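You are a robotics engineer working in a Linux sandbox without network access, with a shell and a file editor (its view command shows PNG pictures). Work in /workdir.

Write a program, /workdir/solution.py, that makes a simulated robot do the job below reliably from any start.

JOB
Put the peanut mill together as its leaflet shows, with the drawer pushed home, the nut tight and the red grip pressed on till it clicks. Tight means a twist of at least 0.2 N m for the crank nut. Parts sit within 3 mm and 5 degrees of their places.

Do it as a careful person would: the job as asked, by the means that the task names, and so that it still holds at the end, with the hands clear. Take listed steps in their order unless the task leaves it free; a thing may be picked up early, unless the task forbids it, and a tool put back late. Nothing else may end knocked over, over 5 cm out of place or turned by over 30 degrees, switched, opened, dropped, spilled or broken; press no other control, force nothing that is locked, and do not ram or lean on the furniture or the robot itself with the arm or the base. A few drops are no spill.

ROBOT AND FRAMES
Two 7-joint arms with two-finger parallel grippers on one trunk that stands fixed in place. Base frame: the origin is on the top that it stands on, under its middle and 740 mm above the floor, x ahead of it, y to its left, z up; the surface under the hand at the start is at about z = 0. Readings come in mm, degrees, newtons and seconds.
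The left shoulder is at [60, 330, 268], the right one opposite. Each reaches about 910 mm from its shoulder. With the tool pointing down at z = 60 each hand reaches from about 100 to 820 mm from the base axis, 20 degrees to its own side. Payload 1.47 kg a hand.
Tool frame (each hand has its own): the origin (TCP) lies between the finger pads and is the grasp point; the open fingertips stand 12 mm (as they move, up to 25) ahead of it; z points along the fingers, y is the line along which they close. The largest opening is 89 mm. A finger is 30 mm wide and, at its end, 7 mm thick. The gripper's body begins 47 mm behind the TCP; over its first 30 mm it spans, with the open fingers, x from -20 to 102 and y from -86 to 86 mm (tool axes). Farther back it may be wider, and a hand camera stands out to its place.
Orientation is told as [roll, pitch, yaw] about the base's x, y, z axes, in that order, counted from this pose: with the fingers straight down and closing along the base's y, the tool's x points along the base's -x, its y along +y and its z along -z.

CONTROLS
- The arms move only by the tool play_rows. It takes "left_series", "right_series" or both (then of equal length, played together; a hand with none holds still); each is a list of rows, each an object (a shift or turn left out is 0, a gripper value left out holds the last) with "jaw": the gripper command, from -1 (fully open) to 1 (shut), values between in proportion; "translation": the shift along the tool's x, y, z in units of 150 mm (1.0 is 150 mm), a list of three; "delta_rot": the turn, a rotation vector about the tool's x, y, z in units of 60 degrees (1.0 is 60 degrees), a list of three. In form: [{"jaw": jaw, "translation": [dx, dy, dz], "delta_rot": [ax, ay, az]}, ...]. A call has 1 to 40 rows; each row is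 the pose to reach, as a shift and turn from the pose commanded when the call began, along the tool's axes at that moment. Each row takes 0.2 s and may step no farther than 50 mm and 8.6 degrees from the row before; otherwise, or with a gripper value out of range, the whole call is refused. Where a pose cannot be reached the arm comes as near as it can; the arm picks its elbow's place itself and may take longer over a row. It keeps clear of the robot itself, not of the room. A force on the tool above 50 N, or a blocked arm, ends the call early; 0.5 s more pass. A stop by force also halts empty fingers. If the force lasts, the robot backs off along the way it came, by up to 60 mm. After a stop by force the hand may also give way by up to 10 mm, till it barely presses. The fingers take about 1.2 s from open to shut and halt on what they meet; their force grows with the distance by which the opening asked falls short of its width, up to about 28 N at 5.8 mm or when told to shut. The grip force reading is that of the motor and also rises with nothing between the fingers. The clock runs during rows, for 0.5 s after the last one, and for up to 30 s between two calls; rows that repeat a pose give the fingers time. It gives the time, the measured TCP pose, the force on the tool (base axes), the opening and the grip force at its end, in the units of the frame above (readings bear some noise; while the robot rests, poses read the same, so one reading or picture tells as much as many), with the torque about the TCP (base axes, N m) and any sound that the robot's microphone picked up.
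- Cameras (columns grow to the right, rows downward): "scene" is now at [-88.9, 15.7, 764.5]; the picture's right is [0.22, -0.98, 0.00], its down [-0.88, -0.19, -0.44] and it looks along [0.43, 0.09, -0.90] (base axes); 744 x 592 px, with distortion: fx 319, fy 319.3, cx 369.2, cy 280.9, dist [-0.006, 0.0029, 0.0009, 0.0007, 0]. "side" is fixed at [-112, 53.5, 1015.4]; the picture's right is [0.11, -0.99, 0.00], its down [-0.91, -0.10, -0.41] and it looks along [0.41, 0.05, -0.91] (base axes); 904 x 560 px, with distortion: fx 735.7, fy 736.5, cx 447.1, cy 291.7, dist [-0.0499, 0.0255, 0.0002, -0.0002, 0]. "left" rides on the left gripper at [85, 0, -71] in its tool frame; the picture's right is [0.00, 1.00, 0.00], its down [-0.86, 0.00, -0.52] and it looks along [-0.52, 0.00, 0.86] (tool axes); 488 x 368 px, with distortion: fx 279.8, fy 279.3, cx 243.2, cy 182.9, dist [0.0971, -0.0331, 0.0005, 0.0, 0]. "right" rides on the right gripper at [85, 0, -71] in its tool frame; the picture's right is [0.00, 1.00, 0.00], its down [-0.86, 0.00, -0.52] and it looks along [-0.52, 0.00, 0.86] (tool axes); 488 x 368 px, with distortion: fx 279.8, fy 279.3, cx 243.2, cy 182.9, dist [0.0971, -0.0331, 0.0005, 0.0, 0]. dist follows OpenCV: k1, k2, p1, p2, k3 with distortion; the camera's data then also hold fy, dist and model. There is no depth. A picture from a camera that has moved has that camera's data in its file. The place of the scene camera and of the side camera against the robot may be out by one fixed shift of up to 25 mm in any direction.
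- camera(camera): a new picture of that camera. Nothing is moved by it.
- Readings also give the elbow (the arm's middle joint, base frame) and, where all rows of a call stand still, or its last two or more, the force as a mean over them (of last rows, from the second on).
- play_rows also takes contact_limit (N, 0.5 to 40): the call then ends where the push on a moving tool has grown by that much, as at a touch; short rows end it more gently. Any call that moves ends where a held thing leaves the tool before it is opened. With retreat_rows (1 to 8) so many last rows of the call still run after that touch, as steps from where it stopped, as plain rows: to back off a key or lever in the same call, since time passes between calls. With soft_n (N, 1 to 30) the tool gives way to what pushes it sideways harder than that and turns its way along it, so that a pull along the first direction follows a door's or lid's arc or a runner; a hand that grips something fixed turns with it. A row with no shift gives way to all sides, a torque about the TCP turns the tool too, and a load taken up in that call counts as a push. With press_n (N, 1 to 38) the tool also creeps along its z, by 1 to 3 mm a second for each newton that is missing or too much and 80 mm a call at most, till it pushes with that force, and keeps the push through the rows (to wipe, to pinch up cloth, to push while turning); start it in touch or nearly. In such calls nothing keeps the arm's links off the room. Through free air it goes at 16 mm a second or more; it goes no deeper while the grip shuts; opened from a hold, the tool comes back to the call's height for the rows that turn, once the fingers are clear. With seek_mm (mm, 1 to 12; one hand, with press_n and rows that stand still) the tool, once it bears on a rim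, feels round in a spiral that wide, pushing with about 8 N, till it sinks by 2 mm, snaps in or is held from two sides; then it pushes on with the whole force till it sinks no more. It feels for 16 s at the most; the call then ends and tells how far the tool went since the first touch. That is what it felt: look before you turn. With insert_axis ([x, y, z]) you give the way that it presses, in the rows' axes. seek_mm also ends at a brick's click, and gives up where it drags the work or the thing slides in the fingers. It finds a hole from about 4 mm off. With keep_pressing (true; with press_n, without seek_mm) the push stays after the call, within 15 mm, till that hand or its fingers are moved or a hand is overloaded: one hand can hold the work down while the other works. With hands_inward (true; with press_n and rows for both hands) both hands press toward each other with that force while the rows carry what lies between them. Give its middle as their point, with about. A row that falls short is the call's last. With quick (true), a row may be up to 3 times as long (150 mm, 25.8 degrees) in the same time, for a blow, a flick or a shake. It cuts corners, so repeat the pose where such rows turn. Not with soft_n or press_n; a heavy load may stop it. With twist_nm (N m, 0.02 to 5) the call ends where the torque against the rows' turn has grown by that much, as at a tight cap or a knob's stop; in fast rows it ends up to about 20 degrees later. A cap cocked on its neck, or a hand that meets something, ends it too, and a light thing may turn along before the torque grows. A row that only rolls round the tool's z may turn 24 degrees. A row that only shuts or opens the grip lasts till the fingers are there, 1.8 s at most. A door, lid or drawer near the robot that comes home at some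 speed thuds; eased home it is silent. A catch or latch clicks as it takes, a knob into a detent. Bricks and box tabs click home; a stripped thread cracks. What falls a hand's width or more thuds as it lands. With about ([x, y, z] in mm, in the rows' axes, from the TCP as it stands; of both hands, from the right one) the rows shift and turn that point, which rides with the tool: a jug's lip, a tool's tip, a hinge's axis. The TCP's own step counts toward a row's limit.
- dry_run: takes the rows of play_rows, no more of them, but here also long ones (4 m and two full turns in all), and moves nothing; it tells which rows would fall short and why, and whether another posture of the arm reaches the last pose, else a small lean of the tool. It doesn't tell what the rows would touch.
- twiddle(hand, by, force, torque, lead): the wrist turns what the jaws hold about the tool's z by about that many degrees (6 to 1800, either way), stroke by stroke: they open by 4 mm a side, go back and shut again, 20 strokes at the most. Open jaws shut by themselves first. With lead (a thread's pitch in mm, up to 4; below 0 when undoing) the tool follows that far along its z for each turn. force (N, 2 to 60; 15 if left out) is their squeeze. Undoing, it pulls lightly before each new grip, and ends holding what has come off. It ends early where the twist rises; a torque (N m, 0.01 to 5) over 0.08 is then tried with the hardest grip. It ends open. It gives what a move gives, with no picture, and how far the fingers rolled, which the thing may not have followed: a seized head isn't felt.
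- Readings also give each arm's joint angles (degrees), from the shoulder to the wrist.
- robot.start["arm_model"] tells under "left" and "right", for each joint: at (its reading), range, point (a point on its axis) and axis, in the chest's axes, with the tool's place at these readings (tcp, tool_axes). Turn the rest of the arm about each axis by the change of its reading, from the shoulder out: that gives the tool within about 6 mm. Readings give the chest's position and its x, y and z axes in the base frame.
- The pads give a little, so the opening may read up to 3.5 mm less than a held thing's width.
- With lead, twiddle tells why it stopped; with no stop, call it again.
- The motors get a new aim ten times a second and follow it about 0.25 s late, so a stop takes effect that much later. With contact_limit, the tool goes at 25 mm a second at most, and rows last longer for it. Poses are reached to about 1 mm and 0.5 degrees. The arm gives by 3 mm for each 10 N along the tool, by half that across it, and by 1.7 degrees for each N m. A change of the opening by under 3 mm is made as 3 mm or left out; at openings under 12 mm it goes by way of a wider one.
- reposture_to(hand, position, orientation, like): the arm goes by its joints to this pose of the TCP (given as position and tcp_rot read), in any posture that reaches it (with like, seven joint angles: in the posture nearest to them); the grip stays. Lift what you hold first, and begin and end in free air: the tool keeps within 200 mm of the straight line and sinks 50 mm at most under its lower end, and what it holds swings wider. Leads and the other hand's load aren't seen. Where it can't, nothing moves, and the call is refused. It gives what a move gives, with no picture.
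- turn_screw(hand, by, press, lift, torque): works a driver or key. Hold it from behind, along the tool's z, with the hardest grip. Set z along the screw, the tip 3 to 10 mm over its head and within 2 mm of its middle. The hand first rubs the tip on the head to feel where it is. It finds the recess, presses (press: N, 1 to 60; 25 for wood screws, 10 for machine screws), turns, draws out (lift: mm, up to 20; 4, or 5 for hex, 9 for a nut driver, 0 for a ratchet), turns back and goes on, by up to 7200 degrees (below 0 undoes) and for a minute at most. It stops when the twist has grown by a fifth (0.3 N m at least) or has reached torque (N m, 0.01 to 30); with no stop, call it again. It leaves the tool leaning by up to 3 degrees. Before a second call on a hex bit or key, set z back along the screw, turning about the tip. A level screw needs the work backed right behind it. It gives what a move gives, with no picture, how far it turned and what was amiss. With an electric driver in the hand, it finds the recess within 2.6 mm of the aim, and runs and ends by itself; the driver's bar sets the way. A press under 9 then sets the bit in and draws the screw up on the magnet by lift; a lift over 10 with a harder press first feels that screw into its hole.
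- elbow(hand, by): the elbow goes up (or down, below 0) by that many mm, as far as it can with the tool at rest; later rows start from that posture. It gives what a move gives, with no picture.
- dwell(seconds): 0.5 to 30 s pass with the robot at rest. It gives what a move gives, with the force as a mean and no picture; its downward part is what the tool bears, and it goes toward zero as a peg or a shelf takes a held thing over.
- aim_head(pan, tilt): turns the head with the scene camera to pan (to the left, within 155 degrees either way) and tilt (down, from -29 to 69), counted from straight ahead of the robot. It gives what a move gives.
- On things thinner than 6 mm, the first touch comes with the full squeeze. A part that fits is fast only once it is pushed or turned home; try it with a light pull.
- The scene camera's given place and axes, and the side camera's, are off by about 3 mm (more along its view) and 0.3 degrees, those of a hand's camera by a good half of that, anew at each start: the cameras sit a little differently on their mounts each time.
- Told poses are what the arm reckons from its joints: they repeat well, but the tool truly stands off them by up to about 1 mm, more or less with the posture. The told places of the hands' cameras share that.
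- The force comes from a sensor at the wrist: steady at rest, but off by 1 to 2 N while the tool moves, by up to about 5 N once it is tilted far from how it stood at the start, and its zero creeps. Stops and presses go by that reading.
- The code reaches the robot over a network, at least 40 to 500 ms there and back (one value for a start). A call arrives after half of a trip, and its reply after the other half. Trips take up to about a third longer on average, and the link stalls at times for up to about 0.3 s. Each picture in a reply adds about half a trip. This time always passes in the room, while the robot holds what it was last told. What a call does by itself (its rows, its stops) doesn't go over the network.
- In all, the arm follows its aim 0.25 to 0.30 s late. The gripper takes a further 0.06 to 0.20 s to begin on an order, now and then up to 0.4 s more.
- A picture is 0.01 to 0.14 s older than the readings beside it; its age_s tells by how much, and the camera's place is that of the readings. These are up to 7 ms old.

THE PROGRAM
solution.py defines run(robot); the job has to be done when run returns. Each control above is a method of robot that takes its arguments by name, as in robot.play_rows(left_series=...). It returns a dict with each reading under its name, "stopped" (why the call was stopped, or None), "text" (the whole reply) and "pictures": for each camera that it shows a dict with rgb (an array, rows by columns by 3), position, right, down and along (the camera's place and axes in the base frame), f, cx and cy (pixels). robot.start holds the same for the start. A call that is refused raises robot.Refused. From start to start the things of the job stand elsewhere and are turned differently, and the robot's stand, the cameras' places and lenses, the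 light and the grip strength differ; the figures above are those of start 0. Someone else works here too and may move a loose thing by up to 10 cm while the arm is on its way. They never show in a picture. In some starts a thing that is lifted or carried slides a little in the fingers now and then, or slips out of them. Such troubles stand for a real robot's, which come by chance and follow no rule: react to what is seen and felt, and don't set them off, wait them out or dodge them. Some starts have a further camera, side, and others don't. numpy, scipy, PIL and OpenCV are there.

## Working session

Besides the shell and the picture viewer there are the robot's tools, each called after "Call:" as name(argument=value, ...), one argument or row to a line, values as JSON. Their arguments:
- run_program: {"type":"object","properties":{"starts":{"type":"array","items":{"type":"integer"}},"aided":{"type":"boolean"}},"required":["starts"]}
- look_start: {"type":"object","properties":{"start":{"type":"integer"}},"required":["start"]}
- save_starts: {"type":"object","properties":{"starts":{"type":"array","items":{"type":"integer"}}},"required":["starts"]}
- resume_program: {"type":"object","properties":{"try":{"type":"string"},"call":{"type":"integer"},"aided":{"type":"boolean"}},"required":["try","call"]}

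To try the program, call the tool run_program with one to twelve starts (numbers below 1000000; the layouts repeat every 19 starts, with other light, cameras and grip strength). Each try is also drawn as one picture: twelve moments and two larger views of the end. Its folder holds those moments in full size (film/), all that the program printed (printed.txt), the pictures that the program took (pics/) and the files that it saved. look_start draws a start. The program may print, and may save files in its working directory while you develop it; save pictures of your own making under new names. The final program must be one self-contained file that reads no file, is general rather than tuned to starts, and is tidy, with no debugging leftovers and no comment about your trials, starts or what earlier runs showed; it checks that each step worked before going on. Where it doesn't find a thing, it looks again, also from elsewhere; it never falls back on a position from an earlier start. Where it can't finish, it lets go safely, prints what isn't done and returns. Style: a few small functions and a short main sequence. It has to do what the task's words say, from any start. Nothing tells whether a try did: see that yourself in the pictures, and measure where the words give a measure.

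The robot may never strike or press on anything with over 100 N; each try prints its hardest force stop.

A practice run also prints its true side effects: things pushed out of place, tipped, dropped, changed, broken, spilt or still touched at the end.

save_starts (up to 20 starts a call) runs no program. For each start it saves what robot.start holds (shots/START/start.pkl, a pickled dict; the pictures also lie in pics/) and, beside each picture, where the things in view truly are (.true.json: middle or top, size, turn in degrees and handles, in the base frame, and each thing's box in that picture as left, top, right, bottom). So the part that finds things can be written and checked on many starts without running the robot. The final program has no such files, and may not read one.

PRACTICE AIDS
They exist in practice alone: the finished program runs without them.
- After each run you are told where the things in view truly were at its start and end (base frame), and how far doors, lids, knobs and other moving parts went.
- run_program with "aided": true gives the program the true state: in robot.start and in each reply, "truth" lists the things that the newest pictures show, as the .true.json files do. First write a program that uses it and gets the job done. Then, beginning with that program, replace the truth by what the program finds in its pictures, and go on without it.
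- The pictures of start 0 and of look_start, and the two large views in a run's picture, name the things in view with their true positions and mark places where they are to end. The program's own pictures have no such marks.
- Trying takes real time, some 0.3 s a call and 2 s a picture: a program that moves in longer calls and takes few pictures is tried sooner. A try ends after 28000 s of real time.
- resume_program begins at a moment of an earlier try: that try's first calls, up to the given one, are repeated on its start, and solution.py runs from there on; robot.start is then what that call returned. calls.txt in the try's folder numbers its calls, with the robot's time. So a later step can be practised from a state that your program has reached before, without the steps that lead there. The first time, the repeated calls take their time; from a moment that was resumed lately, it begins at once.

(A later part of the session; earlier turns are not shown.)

```bash
cd /workdir; cat src/i_crank.py src/j_main.py
```

```text
# ---------------------------------------------------------------- the crank, its nut and its grip

TOP = ("crank", "nut", "grip", "spindle")


def holding_pose(crank, beneath=False):
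    """The level tool pose that has the crank's end between the fingers, or on top of the shut fingers."""
    x, y, _ = apply(crank, (PIN, 0, 0))
    return flat(x, y, BOARD_TOP + SEATS["crank"][1] - 15.5 * beneath, heading(crank[:, 0])) @ shift(fingertip(8) - 10) @ turn(y=90) @ DOWN


def team(cell, yaws):
    """A yaw of the crank at which one hand can hold its end while the other works from above.

    Gives (yaw, helper, its posture on the way in, its posture when holding) or None.
    """
    tools = np.array([holding_pose(seat(cell, "crank", yaw)) for yaw in yaws])
    above = np.array([seat(cell, "crank", yaw, 172) @ pinch(27, 4.5) for yaw in ALL_ROUND])
    best, plan = np.inf, None
    for helper in cell.arms:
        postures, cost = helper.reach(tools, 32, ("crank", "nut", "grip"), ((EYE, 50),))
        for k in np.flatnonzero(cost < 30):
            holding = helper.solve(tools[k:k + 1], postures[k:k + 1])[0][0]
            work = cell.mate(helper).reach(above, 40, TOP, ((shift(z=45), 0),), holding)[1]
            total = cost[k] + np.minimum(work, 20).mean()
            if (work < 20).sum() >= 6 and total < best:
                best, plan = total, (yaws[k], helper, postures[k], holding)
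    return plan


def best_yaw(cell):
    plan = team(cell, np.arange(0, 360, 10))
    if not plan:
        raise Trouble("the two hands can't work together at the crank")
    return plan[0]


def roll(arm, angle, step, **options):
    """Turns the tool about its own axis; clockwise from above for a tool that points down."""
    n = max(1, int(np.ceil(abs(angle) / step)))
    return arm.play([{"delta_rot": [0, 0, angle * k / n / 60]} for k in range(1, n + 1)], **options)


def roll_range(cell, arm, width):
    """How far the tool can roll back and forth from where it is."""
    limits = []
    for way in -1, 1:
        angles = way * np.arange(5, 340, 5)
        q = arm.q + np.outer(angles * arm.spin, np.arange(7) == 6)
        free = (np.abs(q[:, 6]) < 162) & (arm.gap(q, width, (*TOP, "guide")) > 1)
        limits.append(way * 5 * np.argmin(free))
    return limits


def rollable(arm, tools, angle, width, skip):
    """The posture above one of the tool poses from which the tool can roll by the angle, and the pose's index."""
    postures, cost = arm.reach(tools, width, skip, ((shift(z=45), 0),))
    for share in 0.5, 1:
        rolled = postures + np.eye(7)[6] * share * angle * arm.spin
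        cost[(np.abs(rolled[:, 6]) > 162) | (arm.gap(rolled, width, skip, mate_q=arm.cell.mate(arm).rest) < 2)] = np.inf
    return cost.min(), arm, postures[cost.argmin()], cost.argmin()


def find_crank(cell):
    """Looks which way the crank points."""
    yaw, droop = heading(cell.poses["crank"][:, 0]), turn(y=1 if "nut" in cell.mill else 5)
    views = glances(cell, [(seat(cell, "crank", 0)[:3, 3], None, 18, 220)])
    for angles in (0, -6, 6), range(0, 360, 8):
        T, share = best_of(match(cell, "crank", seat(cell, "crank", yaw + a) @ droop, views, (2, 2, 0.7, 2, 2, 4)) for a in angles)
        if DEBUG: print("crank share", share)
        if share > FOUND:
            cell.note("crank", T)
            return heading(T[:, 0])
    raise Trouble("the crank is not on the spindle")


def on_axis(cell, yaw, level):
    return flat(*cell.poses["body"][:2, 3], BOARD_TOP + level, yaw)


def twirl(cell, angle, sides=(0, 180)):
    """Takes the crank's hub, or the nut on it, with the tool on the mill's axis, and turns it clockwise."""
    level, width = (NUT_HOME + 9, 27.4) if "nut" in cell.mill else (SEATS["crank"][1] + 7, 22)
    yaw = heading(cell.poses["crank"][:, 0])
    tools = np.array([on_axis(cell, yaw + side, level) @ pinch(width, 4.5) for side in sides])
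    cost, arm, posture, k = min((rollable(arm, tools, angle, width + 20, TOP) for arm in cell.arms), key=lambda plan: plan[0])
    if cost == np.inf:
        raise Trouble("no hand can turn the crank")
    arm.go(posture)
    confirm(cell, "body", [cell.look(arm)], np.array(STANDING) / 2)
    arm.jaws(width + 20)
    for rise in 15, 0:
        arm.line(on_axis(cell, yaw + sides[k], level + rise) @ pinch(width, 4.5), 4, contact_limit=4)
    arm.jaws(0)
    roll(arm, angle, 6, twist_nm=0.1)
    withdraw(arm)
    cell.note("crank", seat(cell, "crank", yaw - angle))


def turn_crank(cell, yaw):
    for attempt in range(6):
        angle = np.clip(wrap(find_crank(cell) - yaw), -100, 100)
        if abs(angle) < 1.5 + 0.5 * attempt:
            return
        twirl(cell, angle)
    raise Trouble("the crank can't be turned to its place")


def fit_crank(cell, name):
    """Sets the crank on the spindle and turns it, pressing lightly, till it sinks over the hexagon."""
    if sits_already(cell, name):
        return
    level = SEATS[name][1]
    yaw = best_yaw(cell) + 70
    arm = fetch(cell, name, *seats(cell, name, [yaw - 35]))
    goals, ways = seats(cell, name, yaw + np.array([0, 20, -20, 40, -40, 80, -80, 130, -130, 180]))
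    for k, goal in enumerate(goals):
        cost, _, posture, _ = rollable(arm, goal[None] @ inv(arm.held[1]), 75, arm.width + 14, (name, "spindle"))
        if cost < np.inf:
            break
    yaw = heading(carry(cell, arm, goals[k:k + 1], ways)[:, 0])
    lower(cell, arm, yaw, level + 14.5)
    for probe in PROBES[:7]:
        if height(arm) < level + 2.8:
            return release(cell, arm)
        steer(arm, shift(*probe) @ seat(cell, name, yaw, height(arm) + 1.5), 3)
        roll(arm, 70, 2.5, press_n=2)
        sink(arm)
    raise Trouble("the crank does not go over the hexagon")


def prepare_top(cell, name):
    """Has one hand hold the crank's end; the other lowers the part onto its place, unless it is there already."""
    there = sits_already(cell, name) or near_seat(cell, name, 8) and tilt_of(cell.poses[name]) < 6
    plan = team(cell, [find_crank(cell)])
    if not plan:
        turn_crank(cell, best_yaw(cell))
        plan = team(cell, [find_crank(cell)])
    if not plan:
        raise Trouble("no hand can hold the crank")
    _, helper, posture, holding = plan
    worker = cell.mate(helper)
    if not there:
        fetch(cell, name, *seats(cell, name), [worker], holding)
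    helper.go(posture)
    if not confirm(cell, "crank", [cell.look(helper)], (1, 1, 0.7, 1.5, 1.5, 3)):
        raise Trouble("the crank is not where it was")
    goal = holding_pose(cell.poses["crank"], name == "grip")
    helper.jaws(34 if name == "nut" else 0)
    for back, below in (25, 5), (0, 5), (0, 0):
        helper.line(shift(z=-below) @ goal @ shift(z=-back), 3, contact_limit=3)
    helper.helping = True
    if norm((goal - helper.T)[:3, 3]) > 3:
        raise Trouble("the fingers met something at the crank's end")
    if name == "nut":
        helper.jaws(18)
    if not there:
        lower(cell, worker, heading(carry(cell, worker, *seats(cell, name))[:, 0]), SEATS[name][1] + 2.8)
    return worker, helper


def go_above(arm, tools, width):
    """Brings the tool above one of the poses, and gives that pose."""
    postures, cost = arm.reach(tools, width, TOP, ((shift(z=25), 0),))
    if cost.min() == np.inf:
        raise Trouble("the %s hand can't reach the top of the mill" % arm.side)
    arm.go(postures[cost.argmin()])
    return tools[cost.argmin()]


def regrip_nut(cell, arm, angle):
    """Lets the nut go, rolls by the angle and grips it again with the tool on the mill's axis."""
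    arm.jaws(38)
    roll(arm, angle, 22)
    arm.line(on_axis(cell, heading(-arm.T[:, 0]), cell.poses["nut"][2, 3] - BOARD_TOP + 10) @ pinch(27.4, 4.5), 3)
    idle = arm.twist
    arm.jaws(0)
    if abs(arm.width - 27.5) > 3:
        raise Trouble("the nut is not between the fingers")
    return idle


def run_nut_down(cell, arm):
    """Screws the nut down in long strokes till it meets the crank."""
    for _ in range(25):
        back, forth = roll_range(cell, arm, 38)
        regrip_nut(cell, arm, back)
        arm.play([{}] * 3, press_n=12)
        stopped = roll(arm, forth - back, 20, press_n=12, twist_nm=0.1)["stopped"]
        cell.poses["nut"][2, 3] = max(BOARD_TOP + NUT_HOME, cell.poses["nut"][2, 3] - (forth - back) / 360)
        if stopped:
            return
    raise Trouble("the nut does not run down")


def tighten_nut(cell, arm, helper):
    """Turns the nut in small steps, with the fingers closing across the crank; gives the greatest twist."""
    most = 0
    for _ in range(3):
        back, forth = roll_range(cell, arm, 38)
        across = wrap(heading(arm.T[:, 0]) - heading(helper.T[:, 2]) - 24, 180)
        idle = regrip_nut(cell, arm, min(across + np.array([-180, 0, 180]), key=lambda a: max(back - a, a + 48 - forth)))
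        for _ in range(6):
            roll(arm, 8, 2)
            most = max(most, arm.twist - idle)
            if most > 0.3:
                return most
    return most


def fit_nut(cell, name):
    worker, helper = prepare_top(cell, name)
    if worker.held:
        roll(worker, min(90, roll_range(cell, worker, 30)[1]), 15, press_n=4)
        cell.poses[name], worker.held = seat(cell, name, 0), None
    else:
        top = np.array([seat(cell, name, yaw, cell.poses[name][2, 3] - BOARD_TOP + 10) for yaw in ALL_ROUND])
        tool = go_above(worker, top @ pinch(27.4, 4.5), 45)
        worker.jaws(45)
        worker.line(tool, 4, contact_limit=4)
    for _ in range(3):
        run_nut_down(cell, worker)
        tight = tighten_nut(cell, worker, helper) > 0.23
        if tight:
            break
    withdraw(worker)
    cell.poses[name] = seat(cell, name, 0, NUT_HOME)
    seen = confirm(cell, name, [cell.look(worker), cell.look(helper)], (1.5, 1.5, 2, 1, 1, 1))
    withdraw(helper)
    if not (tight and seen and cell.poses[name][2, 3] < BOARD_TOP + NUT_HOME + 2.5):
        raise Trouble("the nut is not tight on the crank")


def press_between(cell, worker, helper):
    """Presses harder step by step, the lower hand keeping its height, till it snaps; then eases off."""
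    level, zero = helper.T, worker.force[2]

    def move(*series):
        worker.call("play_rows", **{worker.side + "_series": [{"translation": [0, 0, down / 150]} for down, _ in series],
                                    helper.side + "_series": [{"translation": [up / 150, 0, 0]} for _, up in series]})

    for _ in range(45):
        if snapped(cell) or worker.force[2] - zero > 40:
            break
        step = 1.5, np.clip(level[2, 3] - helper.T[2, 3] + 0.3, 0, 1.5)
        move(step, step)
    move(*np.outer(np.linspace(0.1, 1, 10), (-5 - 0.35 * worker.force[2], -1.5 + 0.15 * helper.force[2])))


def snapped(cell):
    return "snap" in cell.heard or "click" in cell.heard


def fit_grip(cell, name):
    """Sets the grip on its pin and presses it home with the shut fingers, the other hand's fingers under the crank."""
    cell.heard = ""
    worker, helper = prepare_top(cell, name)
    if worker.held:
        release(cell, worker)
    top = seat(cell, name, 0) @ shift(z=36)
    worker.jaws(0)
    tool = go_above(worker, np.array([top @ turn(z=yaw) @ pinch(0, 0) for yaw in ALL_ROUND]), 0)
    worker.line(shift(z=5) @ tool, 4, contact_limit=4)
    worker.line(shift(z=-4) @ tool, 1, contact_limit=3)
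    helper.line(shift(z=2) @ helper.T, 0.7, contact_limit=3)
    press_between(cell, worker, helper)
    withdraw(worker)
    helper.line(shift(z=-3) @ helper.T)
    withdraw(helper)
    if not snapped(cell):
        raise Trouble("the grip has not clicked")


def point_crank(cell, _):
    """Leaves the crank pointing as in the leaflet, and the spindle in the middle of its play."""
    turn_crank(cell, heading(cell.poses["body"][:, 0]))
    for sides in (0, 180), (90, 270):
        twirl(cell, 0, sides)


# ---------------------------------------------------------------- the job

def find_parts(cell, _):
    survey(cell)
    if "body" not in cell.poses:
        raise Trouble("the body is nowhere to be seen")


STEPS = {"body": find_parts, "drawer": fit_drawer, "ring": stack, "spindle": stack, "hopper": stack, "guide": stack,
         "crank": fit_crank, "nut": fit_nut, "grip": fit_grip}


def recover(cell):
    """Backs both hands out, and sets down what they still hold."""
    for arm in sorted(cell.arms, key=lambda a: a.helping):
        if arm.held and arm.width < arm.grip - 3:
            arm.held = None
        if not arm.held:
            arm.jaws(arm.width + 14)
        arm.retrace()
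        arm.helping = False
    for arm in cell.arms:
        for stance in stances_for(arm.held[0]) if arm.held else ():
            with contextlib.suppress(Trouble):
                if arm.held:
                    set_down(cell, arm, free_poses(cell, arm.held[0], stance))
        if arm.held:
            raise Trouble("the %s can't be set down" % arm.held[0])
        arm.spread()


def persist(cell, step, name, attempts=6):
    """Does a step, starting it over when something goes wrong; tells whether it got done."""
    for attempt in range(attempts):
        try:
            if attempt:
                recover(cell)
            if cell.mill:
                check_mill(cell)
            step(cell, name)
            return True
        except (Trouble, cell.robot.Refused) as trouble:
            print("%s, attempt %d: %s" % (name, attempt + 1, trouble))
    return False


def run(robot):
    cell = Cell(robot)
    for arm in cell.arms:
        arm.calibrate(robot.start["pictures"][arm.side])
        arm.line(shift(-20, 0, 235 - arm.T[2, 3]) @ arm.T)
        arm.trail = []
    for name, step in STEPS.items():
        if not persist(cell, step, name):
            break
        cell.mill.append(name)
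    else:
        persist(cell, point_crank, "crank", 2)
    for finish in functools.partial(recover, cell), *[arm.park for arm in cell.arms]:
        with contextlib.suppress(Trouble, robot.Refused):
            finish()
    missing = [name for name in STEPS if name not in cell.mill]
    print("Not done: " + ", ".join(missing) if missing else "The mill is put together.")
```

```bash
cd /workdir; cat dev/live.sh dev/live.py dev/dbg.py dev/truth.py dev/v.sh dev/base.py dev/build.sh
```

```text
#!/bin/bash
# live.sh [run_dir tag [until] [attempts]]: builds the debugging program, to start over or to resume
cd /workdir; dev/build.sh dev/truth.py dev/dbg.py dev/live.py
if [ -n "$1" ]; then f=$(ls -t runs/$1/s_$2*.pkl | head -1); t=$(echo $f | sed 's/.*_\([0-9.]*\)\.pkl/\1/')
sed -i "s#^RESUME=None#RESUME='/workdir/$f'; UNTIL='$3'; ATTEMPTS=${4:-2}#" solution.py
echo $f call $(awk -v t=$t '$2+0<=t+0.05 && $4!="camera" {n=$1} END{print n}' runs/$1/calls.txt); fi
python -m pyflakes solution.py 2>/dev/null | head; python -c "import ast;ast.parse(open('solution.py').read())"


# ---- debugging layer for whole runs
import sys
RESUME=None
ALL=['drawer','ring','spindle','hopper','guide','crank','nut','grip']
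CLOCK=[0]
def dump(cell,tag):
    pickle.dump((cell.poses,cell.board,cell.mill,[(a.lens,a.held,a.helping,a.grip) for a in cell.arms]),open('s_%s_%.1f.pkl'%(tag,CLOCK[0]),'wb'))
def wrap_fn(name,before=None,after=None):
    f=globals()[name]
    def g(*a,**k):
        if before: before(*a,**k)
        r=f(*a,**k)
        if after: after(r,*a,**k)
        return r
    globals()[name]=g
_c2=Arm.call
def c2(self,control,**k):
    r=_c2(self,control,**k); CLOCK[0]=r['clock']
    if r.get('heard'): log('HEARD',r['heard'])
    if r['stopped'] and 'as much as was asked' not in r['stopped'] and 'twist' not in r['stopped'] and 'torque' not in r['stopped']: log('STOP',self.side,control,r['stopped'][:150])
    return r
Arm.call=c2
LOGF=[]
_print=print
def log(*a,**k):
    with open('log.txt','a') as f: _print('%.0f'%CLOCK[0],*a,file=f,**k)
def print(*a,**k):
    log(*a,**k)
    if 'attempt' in str(a[0]) or 'mill is' in str(a[0]) or 'Not done' in str(a[0]): _print('%.0f'%CLOCK[0],*a,**k)
def true_now(cell,names):
    r=cell.robot.camera(camera='scene')
    if 'truth' not in r: return
    TP=truth_poses(r['truth']); B=TP.get('body',cell.poses.get('body',EYE))
    f=lambda T:'(%.0f %.0f %.1f t%.0f y%.0f)'%(*T[:3,3],tilt_of(T),heading(T[:3,0]))
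    log(' TRUE body',f(B),*[n+f(inv(B)@TP[n]) for n in names if n in TP])
def step_done(r,cell,step,name,*a):
    log('DONE',name,r,'real %.0f'%(time.time()-T0)); 
    if name=='body': [log('  ',n,pose(T)) for n,T in cell.poses.items()]
    true_now(cell,[n for n in ALL if n in cell.mill[-2:]+[name] or n=='spindle' and n in cell.mill]); dump(cell,name)
T0=time.time()
wrap_fn('persist',None,step_done)
wrap_fn('clasp',lambda cell,name,arm,g,w,q:log('clasp',name,arm.side,'tilt %.0f/%.0f'%(tilt_of(cell.poses[name]@g@DOWN),tilt_of(g@DOWN)),pose(cell.poses[name])),lambda r,cell,name,arm,g,w,q:log(' width',arm.width,w))
wrap_fn('set_down',lambda cell,arm,g:log('set_down',arm.held[0]))
wrap_fn('recover',lambda cell:dump(cell,'trouble'))
wrap_fn('look_round',lambda cell,n:log('look_round',n),lambda r,cell,n:log(' ->',r,pose(cell.poses[n])))
wrap_fn('survey',lambda cell:log('survey'))
wrap_fn('search',None,lambda r,cell,n,*a:log('search',n,'%.2f'%r[1]))
wrap_fn('team',None,lambda r,cell,y:log('team',r and (round(r[0]),r[1].side)))
wrap_fn('find_crank',None,lambda r,cell:log('crank yaw %.1f'%r))
def DEBUG(cell,name,views,T,share):
    log('  confirm',name,'%.2f'%share,(T-cell.poses[name])[:3,3].round(1))
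    if share<.27:
        for v in views: overlay(v,[(SHAPES[name],T)],'%s %.0f'%(name,CLOCK[0]))
wrap_fn('sink',None,lambda r,arm:log('  sunk h %.1f'%height(arm),arm.force.round(1)))
wrap_fn('clear_round',lambda cell,n,p:log('clear_round',n))
_steer=steer
def steer(arm,p,step=10,**o):
    r=_steer(arm,p,step,**o)
    if r['stopped']: log('  touch',arm.held[0],'h %.1f'%height(arm),'miss',(arm.T@arm.held[1]-p)[:3,3].round(1),'F',arm.force.round(1))
    return r
_roll=roll
def roll(arm,a,step,**o):
    r=_roll(arm,a,step,**o); log('  roll %.0f'%a,o,'z %.1f'%arm.T[2,3],'F',arm.force.round(1),'M',r[arm.side+'_moment'],'q7 %.0f'%arm.q[6],'STOP' if r['stopped'] else ''); return r
def dline(self,goal,step=30,turning=8,**o):
    r=_line(self,goal,step,turning,**o); e=norm((goal-self.T)[:3,3])
    if not self.held and r['stopped'] or e>3 and not r['stopped']: log('  line',self.side,'miss %.1f'%e,self.force.round(1),'stopped' if r['stopped'] else [v for k,v in r.items() if 'reach' in k])
    return r
Arm.line=dline
if RESUME:
    def run(robot):
        cell=Cell(robot); cell.poses,cell.board,cell.mill,st=pickle.load(open(RESUME,'rb')); tag=os.path.basename(RESUME).split('_')[1]
        for a,x in zip(cell.arms,st): a.lens,a.held,a.helping,a.grip=x
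        if tag=='trouble': recover(cell)
        elif tag not in cell.mill: cell.mill.append(tag)
        for name,step in STEPS.items():
            if name in cell.mill: continue
            if not persist(cell,step,name,ATTEMPTS): return
            cell.mill.append(name)
            if name==UNTIL: return
        persist(cell,point_crank,'crank',2)
        for a in cell.arms: a.park()
        true_now(cell,ALL)

import pickle,time,os
np.set_printoptions(precision=2,suppress=True,linewidth=170)
NPIC=[0]
def overlay(v,items,tag):
    im=cv2.resize(v.rgb[:,:,::-1],None,fx=2,fy=2,interpolation=cv2.INTER_CUBIC); im=(255*(im/255.)**0.7).astype(np.uint8)
    for k,(sh,T) in enumerate(items):
        P,D=visible_edges(sh,T,v,[x for j,x in enumerate(items) if j!=k])
        if len(P):
            for p in v.project(apply(T,P))*2+.5: cv2.circle(im,(int(round(p[0]*8)),int(round(p[1]*8))),7,[(0,255,0),(255,0,255),(0,255,255)][k%3],-1,cv2.LINE_AA,3)
    cv2.putText(im,tag,(5,25),0,.8,(0,0,255),2)
    cv2.imwrite('o%03d_%s.jpg'%(NPIC[0],tag.replace(' ','_')),im); NPIC[0]+=1
def say(tag,arm,r):
    print('%-14s t=%.0f p=%s F=%s M=%s w=%.1f gf=%.0f %s %s'%(tag,r['clock'],arm.T[:3,3].round(1),arm.force.round(1),np.array(r[arm.side+'_moment']).round(2),arm.width,r[arm.side+'_grasp_force'],(r['stopped'] or '')[:70],{k:v for k,v in r.items() if k not in STD and v and 'mean force' not in k and 'joints allow' not in k and 'stopped in' not in k}or''))
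STD={'clock','stopped','text','pictures','truth','chest position','chest axes','head pan, tilt','arm_model'}|{s+k for s in('left','right') for k in('_position','_tcp_rot','_wrist_force','_moment','_gripper_width','_grasp_force','_joint angles','_elbow')}
def pose(T): return '%s tilt %.1f yaw %.1f'%(T[:3,3].round(2),tilt_of(T),heading(T[:3,0]))

def restore(robot,path):
    cell=Cell(robot); cell.poses,cell.board,st=pickle.load(open(path,'rb'))
    for a,(l,h) in zip(cell.arms,st): a.lens,a.held=l,h
    return cell
_call=Arm.call; VERB=True
def dcall(self,control,**k):
    q0=self.q
    try:
        r=_call(self,control,**k)
        if control=='reposture_to' and (r['stopped'] or np.abs(self.q-k['like']).max()>15): print('STOPPED',q0.round(),np.round(k['like']),self.q.round(),r['stopped'])
        return r
    except self.cell.robot.Refused as e:
        if VERB: print('REFUSED',control,self.q.round(),np.round(k.get('like',0)),str(e)[:300], self.gap(np.array(k['like'])).round() if 'like' in k else '')
        raise
Arm.call=dcall
_line=Arm.line
def dline(self,goal,step=30,turning=8,**o):
    r=_line(self,goal,step,turning,**o); e=norm((goal-self.T)[:3,3])
    if VERB>1 or (e>3 and not r['stopped']) or (r['stopped'] and 'contact' not in r['stopped'] and 'touch' not in r['stopped']): print('LINE',self.side,'t=%.1f miss %.1f'%(r['clock'],e),self.force.round(1),r['stopped'],{k:v for k,v in r.items() if k not in STD and v and 'mean force' not in k})
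    return r
Arm.line=dline
def DEBUG(*a): pass

TRUE_NAMES = {'peanut mill body':'body','meal drawer':'drawer','grinding ring':'ring','grinding spindle':'spindle','mill hopper':'hopper','spindle guide':'guide','mill crank':'crank','crank nut':'nut','crank grip':'grip','peanut mill board':'board'}
CENTRE = dict(body=(0,0,38),drawer=(0,0,21.5),ring=(0,0,11),spindle=(0,0,56.5),hopper=(0,0,28),guide=(0,0,10.2),crank=(34.5,0,12),nut=(0,0,7),grip=(0,0,18),board=(0,0,11.6))
def truth_poses(things):
    out={}
    for t in things:
        n=TRUE_NAMES.get(t['name'])
        if n:
            T=flat(*t['centre'],t['yaw']+(90 if n=='board' else 0))@turn(y=t['tilt'])@shift(*-np.array(CENTRE[n]))
            if not t['tilt'] and abs(T[2,3]-12)<1: T[2,3]=12
            if n=='board': T[2,3]=0
            out[n]=T
    return out
#!/bin/bash
# filtered log: hides routine lines
d=${1:-$(ls -dt /workdir/runs/*/ | head -1)}; d=/workdir/runs/$(basename $d)
python3 - $d <<'P'
import sys,re
for l in open(sys.argv[1]+'/log.txt'):
    l=l.rstrip(); w=l.split()
    v=[abs(float(x)) for x in re.findall(r'-?\d+\.\d*',l.split('[',1)[1])] if '[' in l else [0]
    if len(w)<2: continue
    if w[1]=='confirm' and float(w[3])>=.31 and max(v)<2.5: continue
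    if w[1]=='hold' and float(w[3])>=.3 and max(v[:3])<2.5 and max(v[3:]+[0])<6: continue
    if w[1]=='width' and abs(float(w[2])-float(w[3]))<2.5: continue
    if w[1]=='search' and float(w[3])>.31: continue
    if w[1]=='roll' and 'STOP' not in l and ('{}' in l and w[2]!='8' or 'press_n\': 12' in l or w[2]=='8' and float(re.findall(r'M \[.*, (.*)\]',l)[0])<.25): continue
    if w[1]=='STOPPED' and l.endswith('None') or len(w)>2 and w[2].startswith('[') and 'tilt' in l and w[1] not in('->',): continue
    if w[1] in('team','survey') or w[1]=='DONE' and w[3]=='True' or w[1:3]==['crank','share'] and float(w[3])>.31: continue
    print(re.sub(' +',' ',l)[:190])
P
import sys,pickle,glob,time
exec(''.join(open(f).read() for f in sorted(glob.glob('/workdir/src/*.py'))))
exec(open('/workdir/dev/truth.py').read())
np.set_printoptions(precision=2,suppress=True,linewidth=170)
RUNS=(0,2,3,4,5,8,12,13,14,15,16,17)
def overlay(v,sh,T,size=380,color=(0,255,0)):
    P,D=sh.edges(apply(inv(T),v.T[:3,3])); uv=v.project(apply(T,P)); c=(uv.min(0)+uv.max(0))/2
    half=max((uv.max(0)-uv.min(0)).max()/2+6,20); S=size/(2*half)
    M=np.array([[S,0,-(c[0]-half)*S],[0,S,-(c[1]-half)*S]])
    im=cv2.warpAffine(v.rgb[:,:,::-1],M,(size,size),flags=cv2.INTER_CUBIC); im=(255*(im/255.)**0.7).astype(np.uint8)
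    for p in uv@M[:,:2].T+M[:,2]: cv2.circle(im,(int(round(p[0]*8)),int(round(p[1]*8))),7,color,-1,cv2.LINE_AA,3)
    return im
def sheet(ims,cols,name='/workdir/v/m.png'):
    ims=list(ims)
    while len(ims)%cols: ims.append(ims[0]*0)
    cv2.imwrite(name,np.vstack([np.hstack(ims[k:k+cols]) for k in range(0,len(ims),cols)]))
def load_view(run,name,lens=EYE):
    import json
    from PIL import Image
    p=json.load(open(f'/workdir/runs/{run}/pics/{name}.json')); p['rgb']=np.array(Image.open(f'/workdir/runs/{run}/pics/{name}.png').convert('RGB'))
    return View(p,lens)
def load_cell(run,tag,layout=None):
    class Rb:
        class Refused(Exception): pass
    layout=int(run.split('start')[1])%19 if layout is None else layout
    rb=Rb(); rb.start=pickle.load(open(f'/workdir/shots/{layout}/start.pkl','rb')); c=Cell(rb)
    c.poses,c.board,c.mill,st=pickle.load(open(sorted(glob.glob(f'/workdir/runs/{run}/s_{tag}*'))[0],'rb'))
    for a,x in zip(c.arms,st): a.lens,a.held,a.helping,a.grip=x
    return c
def pose(T): return '%s tilt %.1f yaw %.1f'%(T[:3,3].round(1),tilt_of(T),heading(T[:3,0]))
#!/bin/bash
# usage: build.sh extra files...
cd /workdir; cat src/*.py "$@" > solution.py
```

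```bash
cd /workdir; dev/v.sh 039_start72 | tail -70; echo ======; dev/v.sh 039_start64 | tail -40
```

```text
242 clasp ring left tilt 0/0 [ 307.83 -284.98 12. ] tilt 0.0 yaw -1.0
272 touch ring h 72.1 miss [-0.5 0.4 12.1] F [-0.2 0.3 -1.4]
274 sunk h 71.3 [-0.4 0.3 -1.2]
280 touch ring h 72.3 miss [-0.6 0.2 12.3] F [-0.3 0.3 -1.3]
284 sunk h 70.9 [-0.2 0.1 -1.3]
286 hold ring 0.45 286 [ 1.7 0.1 -0.6] [ 1. 7. -0.]
290 touch ring h 74.0 miss [ 0.6 -0.5 14. ] F [-0.4 0.3 -1.7]
293 sunk h 71.9 [-1.2 1. 0. ]
301 touch ring h 67.0 miss [0.2 0.2 7. ] F [-0.4 0.2 -1.4]
303 sunk h 66.9 [-0.4 0. -0.3]
308 TRUE body (437 -92 12.0 t0 y8) drawer(0 -20 12.5 t0 y0) ring(1 -0 66.0 t0 y108)
314 clasp spindle right tilt 0/0 [ 415.5 -309.56 12. ] tilt 0.0 yaw -0.0
344 hold spindle 0.33 344 slid 0.4 344 [ 0.9 -0.6 -3.1] [-0. -2. 0.]
353 touch spindle h 60.5 miss [ 0.5 -0.2 9. ] F [ 0.3 0.5 -1.2]
354 sunk h 60.3 [1.5 0.3 0.2]
357 hold spindle 0.27 357 slid 0.33 357 [-1.8 -0.8 0.2] [ 0. -1. 0.]
362 touch spindle h 60.4 miss [0.5 0.8 8.9] F [ 0. 0.7 -1.2]
364 sunk h 60.2 [0.2 1. 0.5]
369 TRUE body (437 -92 12.0 t0 y8) drawer(0 -20 12.5 t0 y0) ring(1 -0 66.0 t0 y108) spindle(0 0 57.5 t0 y132)
374 confirm hopper 0.53 [-2.7 0.9 -0.5]
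374 clasp hopper right tilt 15/15 [344.34 258.47 12. ] tilt 0.0 yaw -0.2
390 width 5.6 3
393 hold hopper 0.6 393 [-2.9 -2.7 2.9] [1. 0. 1.]
397 confirm ring 0.24 [-0.2 0.4 -0. ]
414 touch hopper h 75.0 miss [-0.2 0.1 5. ] F [0. 0.4 0.7]
414 sunk h 75.0 [0. 0.4 0.7]
419 TRUE body (437 -92 12.0 t0 y8) ring(1 -0 66.0 t0 y108) spindle(0 0 57.5 t0 y132) hopper(1 1 76.0 t0 y-9)
428 clasp guide left tilt 0/0 [495.84 278.61 12. ] tilt 0.0 yaw 8.7
445 hold guide 0.53 445 [ 0.3 0. -0.2] [-0. 1. 7.]
452 confirm spindle 0.33 [ 0.4 -4. -0.1]
456 confirm spindle 0.25 [0.4 0.3 0. ]
465 touch guide h 127.4 miss [ 0.6 -0.3 8.6] F [-0.1 0.1 0.7]
466 sunk h 127.4 [-0.5 0.4 0.8]
473 confirm guide 0.51 [-1.6 1.8 -2.9]
473 TRUE body (437 -92 12.0 t0 y8) spindle(2 -1 57.5 t1 y132) hopper(1 -0 76.0 t0 y-9) guide(1 -0 124.8 t0 y-119)
485 clasp crank right tilt 0/0 [ 409.17 -387.45 12. ] tilt 0.0 yaw 3.1
503 confirm guide 0.51 [-3.1 2.7 0.3]
513 touch crank h 156.7 miss [ 0.2 0.1 15.3] F [-0.3 0.1 1. ]
515 sunk h 156.7 [-0.2 0.2 0.7]
522 roll 70 {'press_n': 2} z 191.6 F [0.5 1.1 0.6] M [0.08, -0.03, 0.01] q7 103
527 sunk h 146.4 [-0.1 0.5 1. ]
532 confirm crank 0.10 [ 1.6 -0.3 -0.6]
532 crank, attempt 1: the crank does not sit in its place
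539 TRUE body (437 -92 12.0 t0 y8) spindle(1 -2 57.5 t1 y111) hopper(1 -0 76.0 t0 y-9) guide(1 -1 124.8 t0 y-119) crank(-0 0 147.7 t6 y-69)
544 crank share 0.2682575904233483
544 crank yaw -61.0
547 crank share 0.2620604309187357
547 crank yaw -61.1
572 roll -100 {'twist_nm': 0.1} z 186.8 F [-1. 0.5 2. ] M [-0.11, -0.15, 0.0] q7 84
580 crank share 0.21760378660352875
580 crank share 0.21760378660352875
580 nut, attempt 1: the crank is not on the spindle
589 crank share 0.217335540457185
589 crank share 0.217335540457185
589 nut, attempt 2: the crank is not on the spindle
598 crank share 0.21962561579486048
598 crank share 0.21962561579486048
598 nut, attempt 3: the crank is not on the spindle
606 crank share 0.21187954957924757
606 crank share 0.21187954957924757
606 nut, attempt 4: the crank is not on the spindle
615 crank share 0.21938393124764696
615 crank share 0.21938393124764696
615 nut, attempt 5: the crank is not on the spindle
623 crank share 0.21572074360997381
623 crank share 0.21568176673481512
623 nut, attempt 6: the crank is not on the spindle
623 DONE nut False real 1587
623 TRUE body (437 -92 12.0 t0 y8) spindle(4 2 57.5 t2 y-150) guide(2 1 124.8 t0 y-118) crank(1 -0 148.3 t7 y30) nut(-120 40 0.0 t0 y-89)
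634 Not done: nut, grip
======
613 roll -100 {'twist_nm': 0.1} z 187.6 F [ 0.1 -0.9 0.4] M [0.02, 0.01, -0.01] q7 96
621 crank yaw 47.9
641 roll -12 {'twist_nm': 0.1} z 187.3 F [ 0.1 -0.6 -0.1] M [0.06, -0.01, 0.0] q7 -11
648 crank yaw 59.7
651 crank yaw 59.6
653 clasp nut right tilt 0/0 [484.67 18.41 12. ] tilt 0.0 yaw -0.0
708 touch nut h 165.5 miss [0.1 0.6 5.5] F [-0.8 -1.2 0.1]
710 sunk h 165.2 [ 0. -1.2 0.5]
712 roll 90 {'press_n': 4} z 206.4 F [-1.2 -1.9 3.7] M [-0.1, 0.04, 0.05] q7 80
817 roll 320 {'press_n': 12, 'twist_nm': 0.1} z 199.1 F [ 1.3 -0.9 -0.5] M [0.05, 0.03, -0.15] q7 18 STOP
824 roll 8 {} z 202.5 F [-2.1 0.8 -0.2] M [0.12, 0.07, 0.3] q7 -28
830 roll 8 {} z 202.1 F [-2.5 1.2 -0.1] M [0.1, 0.07, 0.37] q7 4
842 TRUE body (359 16 12.0 t0 y-63) spindle(-1 1 57.5 t1 y-60) guide(-1 0 124.8 t0 y-4) crank(-0 0 147.6 t1 y122) nut(-1 2 160.0 t1 y98)
849 crank yaw 58.7
851 crank yaw 58.5
853 crank yaw 58.5
853 grip, attempt 1: no hand can hold the crank
860 crank yaw 58.7
862 crank yaw 58.6
864 crank yaw 58.6
864 grip, attempt 2: no hand can hold the crank
871 crank yaw 58.6
873 crank yaw 58.7
875 crank yaw 58.7
875 grip, attempt 3: no hand can hold the crank
882 crank yaw 58.6
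884 crank yaw 58.6
886 crank yaw 58.6
886 grip, attempt 4: no hand can hold the crank
893 crank yaw 58.5
895 crank yaw 58.7
897 crank yaw 58.7
897 grip, attempt 5: no hand can hold the crank
904 crank yaw 58.6
906 crank yaw 58.6
908 crank yaw 58.7
908 grip, attempt 6: no hand can hold the crank
908 DONE grip False real 2123
908 TRUE body (359 16 12.0 t0 y-63) spindle(-1 1 57.5 t1 y-60) crank(-0 0 147.6 t1 y122) nut(-1 2 160.0 t1 y98) grip(62 -293 -1.2 t83 y35)
916 Not done: grip
```

```bash
cd /workdir; for s in 60 62 70; do echo == $s; grep -n "crank share\|crank yaw\|attempt\|TRUE" runs/039_start$s/log.txt | tail -22; done; ls runs/039_start72
```

```text
== 60
231:786 crank yaw 129.4
234:789 crank share 0.4199412143985074
235:789 crank yaw 129.3
238:808 crank share 0.4394102898199949
239:808 crank yaw 62.2
242:826 crank share 0.3871189208663321
243:826 crank yaw 60.4
244:828 crank share 0.43197289875473566
245:828 crank yaw 60.5
278:995  TRUE body (319 -148 12.0 t0 y149) spindle(1 -1 57.5 t1 y-155) guide(0 -2 124.8 t0 y123) crank(0 -0 146.6 t1 y-90) nut(0 -2 160.0 t1 y-52)
280:1002 crank share 0.5670577733317257
281:1002 crank yaw 58.9
299:1089  TRUE body (319 -148 12.0 t0 y149) spindle(-0 -1 57.5 t0 y-155) crank(0 0 147.0 t0 y-91) nut(-0 -1 160.0 t0 y-53) grip(-1 -70 156.0 t0 y-27)
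301:1096 crank share 0.39972232437477034
302:1096 crank yaw 58.8
305:1117 crank share 0.12987801206614838
306:1117 crank share 0.16926893602093876
307:1117 crank, attempt 1: the crank is not on the spindle
309:1126 crank share 0.21749235811125703
310:1126 crank share 0.15599397274010654
311:1126 crank, attempt 2: the crank is not on the spindle
313:1126  TRUE body (319 -148 12.0 t0 y149) spindle(1 1 57.5 t1 y-65) crank(-0 -1 146.6 t1 y-1) nut(2 0 160.0 t1 y37) grip(70 -1 155.0 t1 y63)
== 62
117:382 ring, attempt 1: the ring does not go into its place
148:464  TRUE body (351 83 12.0 t0 y168) drawer(1 -20 12.5 t0 y0) ring(-1 -0 66.0 t0 y-19)
163:504  TRUE body (351 83 12.0 t0 y168) drawer(1 -20 12.5 t0 y0) ring(-1 -0 66.0 t0 y-19) spindle(-0 0 57.5 t0 y-1)
178:549  TRUE body (351 83 12.0 t0 y168) ring(-1 -0 66.0 t0 y-19) spindle(-0 0 57.5 t0 y-1) hopper(-0 1 76.0 t0 y160)
193:588  TRUE body (351 83 12.0 t0 y168) spindle(-1 0 57.5 t1 y-1) hopper(-0 0 76.0 t0 y160) guide(-1 1 124.8 t0 y119)
211:638  TRUE body (351 83 12.0 t0 y168) spindle(-3 2 57.5 t2 y-40) hopper(-1 1 76.0 t0 y160) guide(-1 2 124.8 t0 y119) crank(-0 1 148.3 t7 y140)
213:642 crank share 0.5670708584359072
214:642 crank yaw -52.1
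264:836  TRUE body (351 83 12.0 t0 y168) spindle(-3 2 57.5 t2 y-44) guide(-2 1 124.8 t0 y116) crank(-1 -0 147.2 t2 y139) nut(-3 1 160.0 t2 y151)
266:844 crank share 0.6071737675412895
267:844 crank yaw -53.0
286:933  TRUE body (351 83 12.0 t0 y168) spindle(-2 1 57.5 t1 y-44) crank(0 -1 147.6 t1 y139) nut(-1 1 160.0 t1 y151) grip(-53 45 156.0 t1 y52)
288:940 crank share 0.5900017880664421
289:940 crank yaw -53.1
292:959 crank share 0.3264165084733576
293:959 crank yaw -152.8
296:979 crank share 0.14501256160848203
297:979 crank share 0.20811875548571673
298:979 crank, attempt 1: the crank is not on the spindle
300:987 crank share 0.4901887309885846
301:987 crank yaw 167.4
307:1017  TRUE body (351 83 12.0 t0 y168) spindle(1 -0 57.5 t1 y177) crank(-1 0 147.6 t1 y0) nut(1 0 160.0 t1 y12) grip(68 1 156.0 t1 y-87)
== 70
302:1087  TRUE body (323 -336 12.0 t0 y-37) spindle(1 1 57.5 t0 y-131) hopper(1 1 76.0 t0 y-144) guide(1 1 124.8 t0 y-120)
312:1106 crank, attempt 1: the arm met something on its way
332:1224  TRUE body (323 -336 12.0 t0 y-37) spindle(-0 0 57.5 t0 y-132) hopper(1 1 76.0 t0 y-144) guide(0 1 124.8 t0 y-120) crank(1 0 147.1 t5 y168)
334:1229 crank share 0.4154275468690135
335:1229 crank yaw 131.5
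338:1231 crank share 0.45591158058906905
339:1231 crank yaw 131.5
342:1250 crank share 0.5489399396039492
343:1250 crank yaw 59.9
344:1252 crank share 0.5441330186948351
345:1252 crank yaw 59.9
379:1414  TRUE body (323 -336 12.0 t0 y-37) spindle(0 0 57.5 t1 y150) guide(-1 2 124.8 t0 y-121) crank(-1 0 147.6 t1 y95) nut(-0 2 160.0 t1 y157)
381:1421 crank share 0.620269638190099
382:1421 crank yaw 57.9
400:1511  TRUE body (323 -336 12.0 t0 y-37) spindle(0 1 57.5 t0 y152) crank(-0 -1 147.0 t0 y96) nut(0 1 159.0 t0 y158) grip(-8 68 156.0 t0 y-12)
402:1521 crank share 0.05753744211492048
403:1521 crank share 0.2208437117760454
404:1521 crank, attempt 1: the crank is not on the spindle
406:1530 crank share 0.17626305279826326
407:1530 crank share 0.24628566391938075
408:1530 crank, attempt 2: the crank is not on the spindle
410:1530  TRUE body (323 -336 12.0 t0 y-37) spindle(0 1 57.5 t0 y152) crank(-0 -1 147.0 t0 y96) nut(0 1 159.0 t0 y158) grip(-8 68 156.0 t0 y-12)
calls.txt
film
film.png
log.txt
o000_body_178.jpg
o001_body_182.jpg
o002_drawer_235.jpg
o003_drawer_235.jpg
o004_ring_397.jpg
o005_spindle_456.jpg
o006_crank_532.jpg
pics
printed.txt
s_body_107.0.pkl
s_crank_539.3.pkl
s_drawer_234.7.pkl
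s_guide_472.8.pkl
s_hopper_419.2.pkl
s_nut_623.3.pkl
s_ring_307.7.pkl
s_spindle_369.3.pkl
s_trouble_532.2.pkl
s_trouble_579.5.pkl
s_trouble_589.0.pkl
s_trouble_597.7.pkl
s_trouble_606.2.pkl
s_trouble_614.8.pkl
s_trouble_623.3.pkl
solution.py
```

```bash
cd /workdir; ls runs/039_start72/pics | tail -30 | tr '\n' ' '; echo; ls runs/039_start70/pics | tail -14 | tr '\n' ' '; echo; ls runs/039_start60/pics | tail -14| tr '\n' ' '; echo;  ls runs/039_start62/pics | tail -24| tr '\n' ' '; cat dev/mont.py
```

```text
325_right.json 325_right.png 327_right.json 327_right.png 334_left.json 334_left.png 345_left.json 345_left.png 349_left.json 349_left.png 351_left.json 351_left.png 355_left.json 355_left.png 357_left.json 357_left.png 362_left.json 362_left.png 364_left.json 364_left.png 368_left.json 368_left.png 370_left.json 370_left.png 374_left.json 374_left.png 376_left.json 376_left.png 377_scene.json 377_scene.png 
961_right.json 961_right.png 983_scene.json 983_scene.png 987_right.json 987_right.png 989_right.json 989_right.png 993_right.json 993_right.png 995_right.json 995_right.png 996_scene.json 996_scene.png 
700_right.json 700_right.png 702_right.json 702_right.png 704_right.json 704_right.png 714_right.json 714_right.png 718_right.json 718_right.png 720_right.json 720_right.png 721_scene.json 721_scene.png 
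650_scene.json 650_scene.png 654_left.json 654_left.png 656_left.json 656_left.png 658_left.json 658_left.png 668_left.json 668_left.png 670_left.json 670_left.png 680_left.json 680_left.png 685_left.json 685_left.png 687_left.json 687_left.png 689_left.json 689_left.png 699_left.json 699_left.png 708_scene.json 708_scene.png import sys
from PIL import Image
out,cols,scale=sys.argv[1],int(sys.argv[2]),float(sys.argv[3])
ims=[Image.open(f).convert('RGB') for f in sys.argv[4:]]
ims=[i.resize((int(i.width*scale),int(i.height*scale)),Image.LANCZOS) for i in ims]
w=max(i.width for i in ims);h=max(i.height for i in ims)
W=Image.new('RGB',(w*cols,h*((len(ims)+cols-1)//cols)))
for k,i in enumerate(ims): W.paste(i,((k%cols)*w,(k//cols)*h))
W.save(out)
```

View /workdir/runs/039_start72/o006_crank_532.jpg

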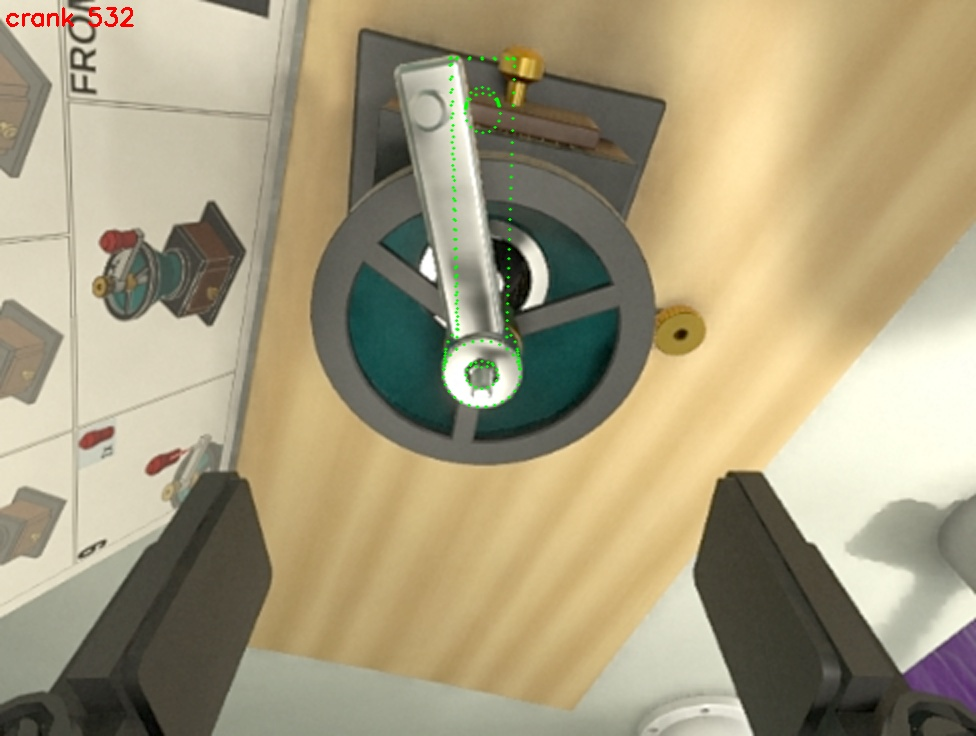

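```bash
cd /workdir; python dev/mont.py v/m.png 3 1 runs/039_start72/pics/{345_left,349_left,351_left}.png runs/039_start70/pics/{989_right,995_right}.png runs/039_start60/pics/{714_right,720_right}.png runs/039_start62/pics/{680_left,687_left}.png
```

```text
(no output)
```

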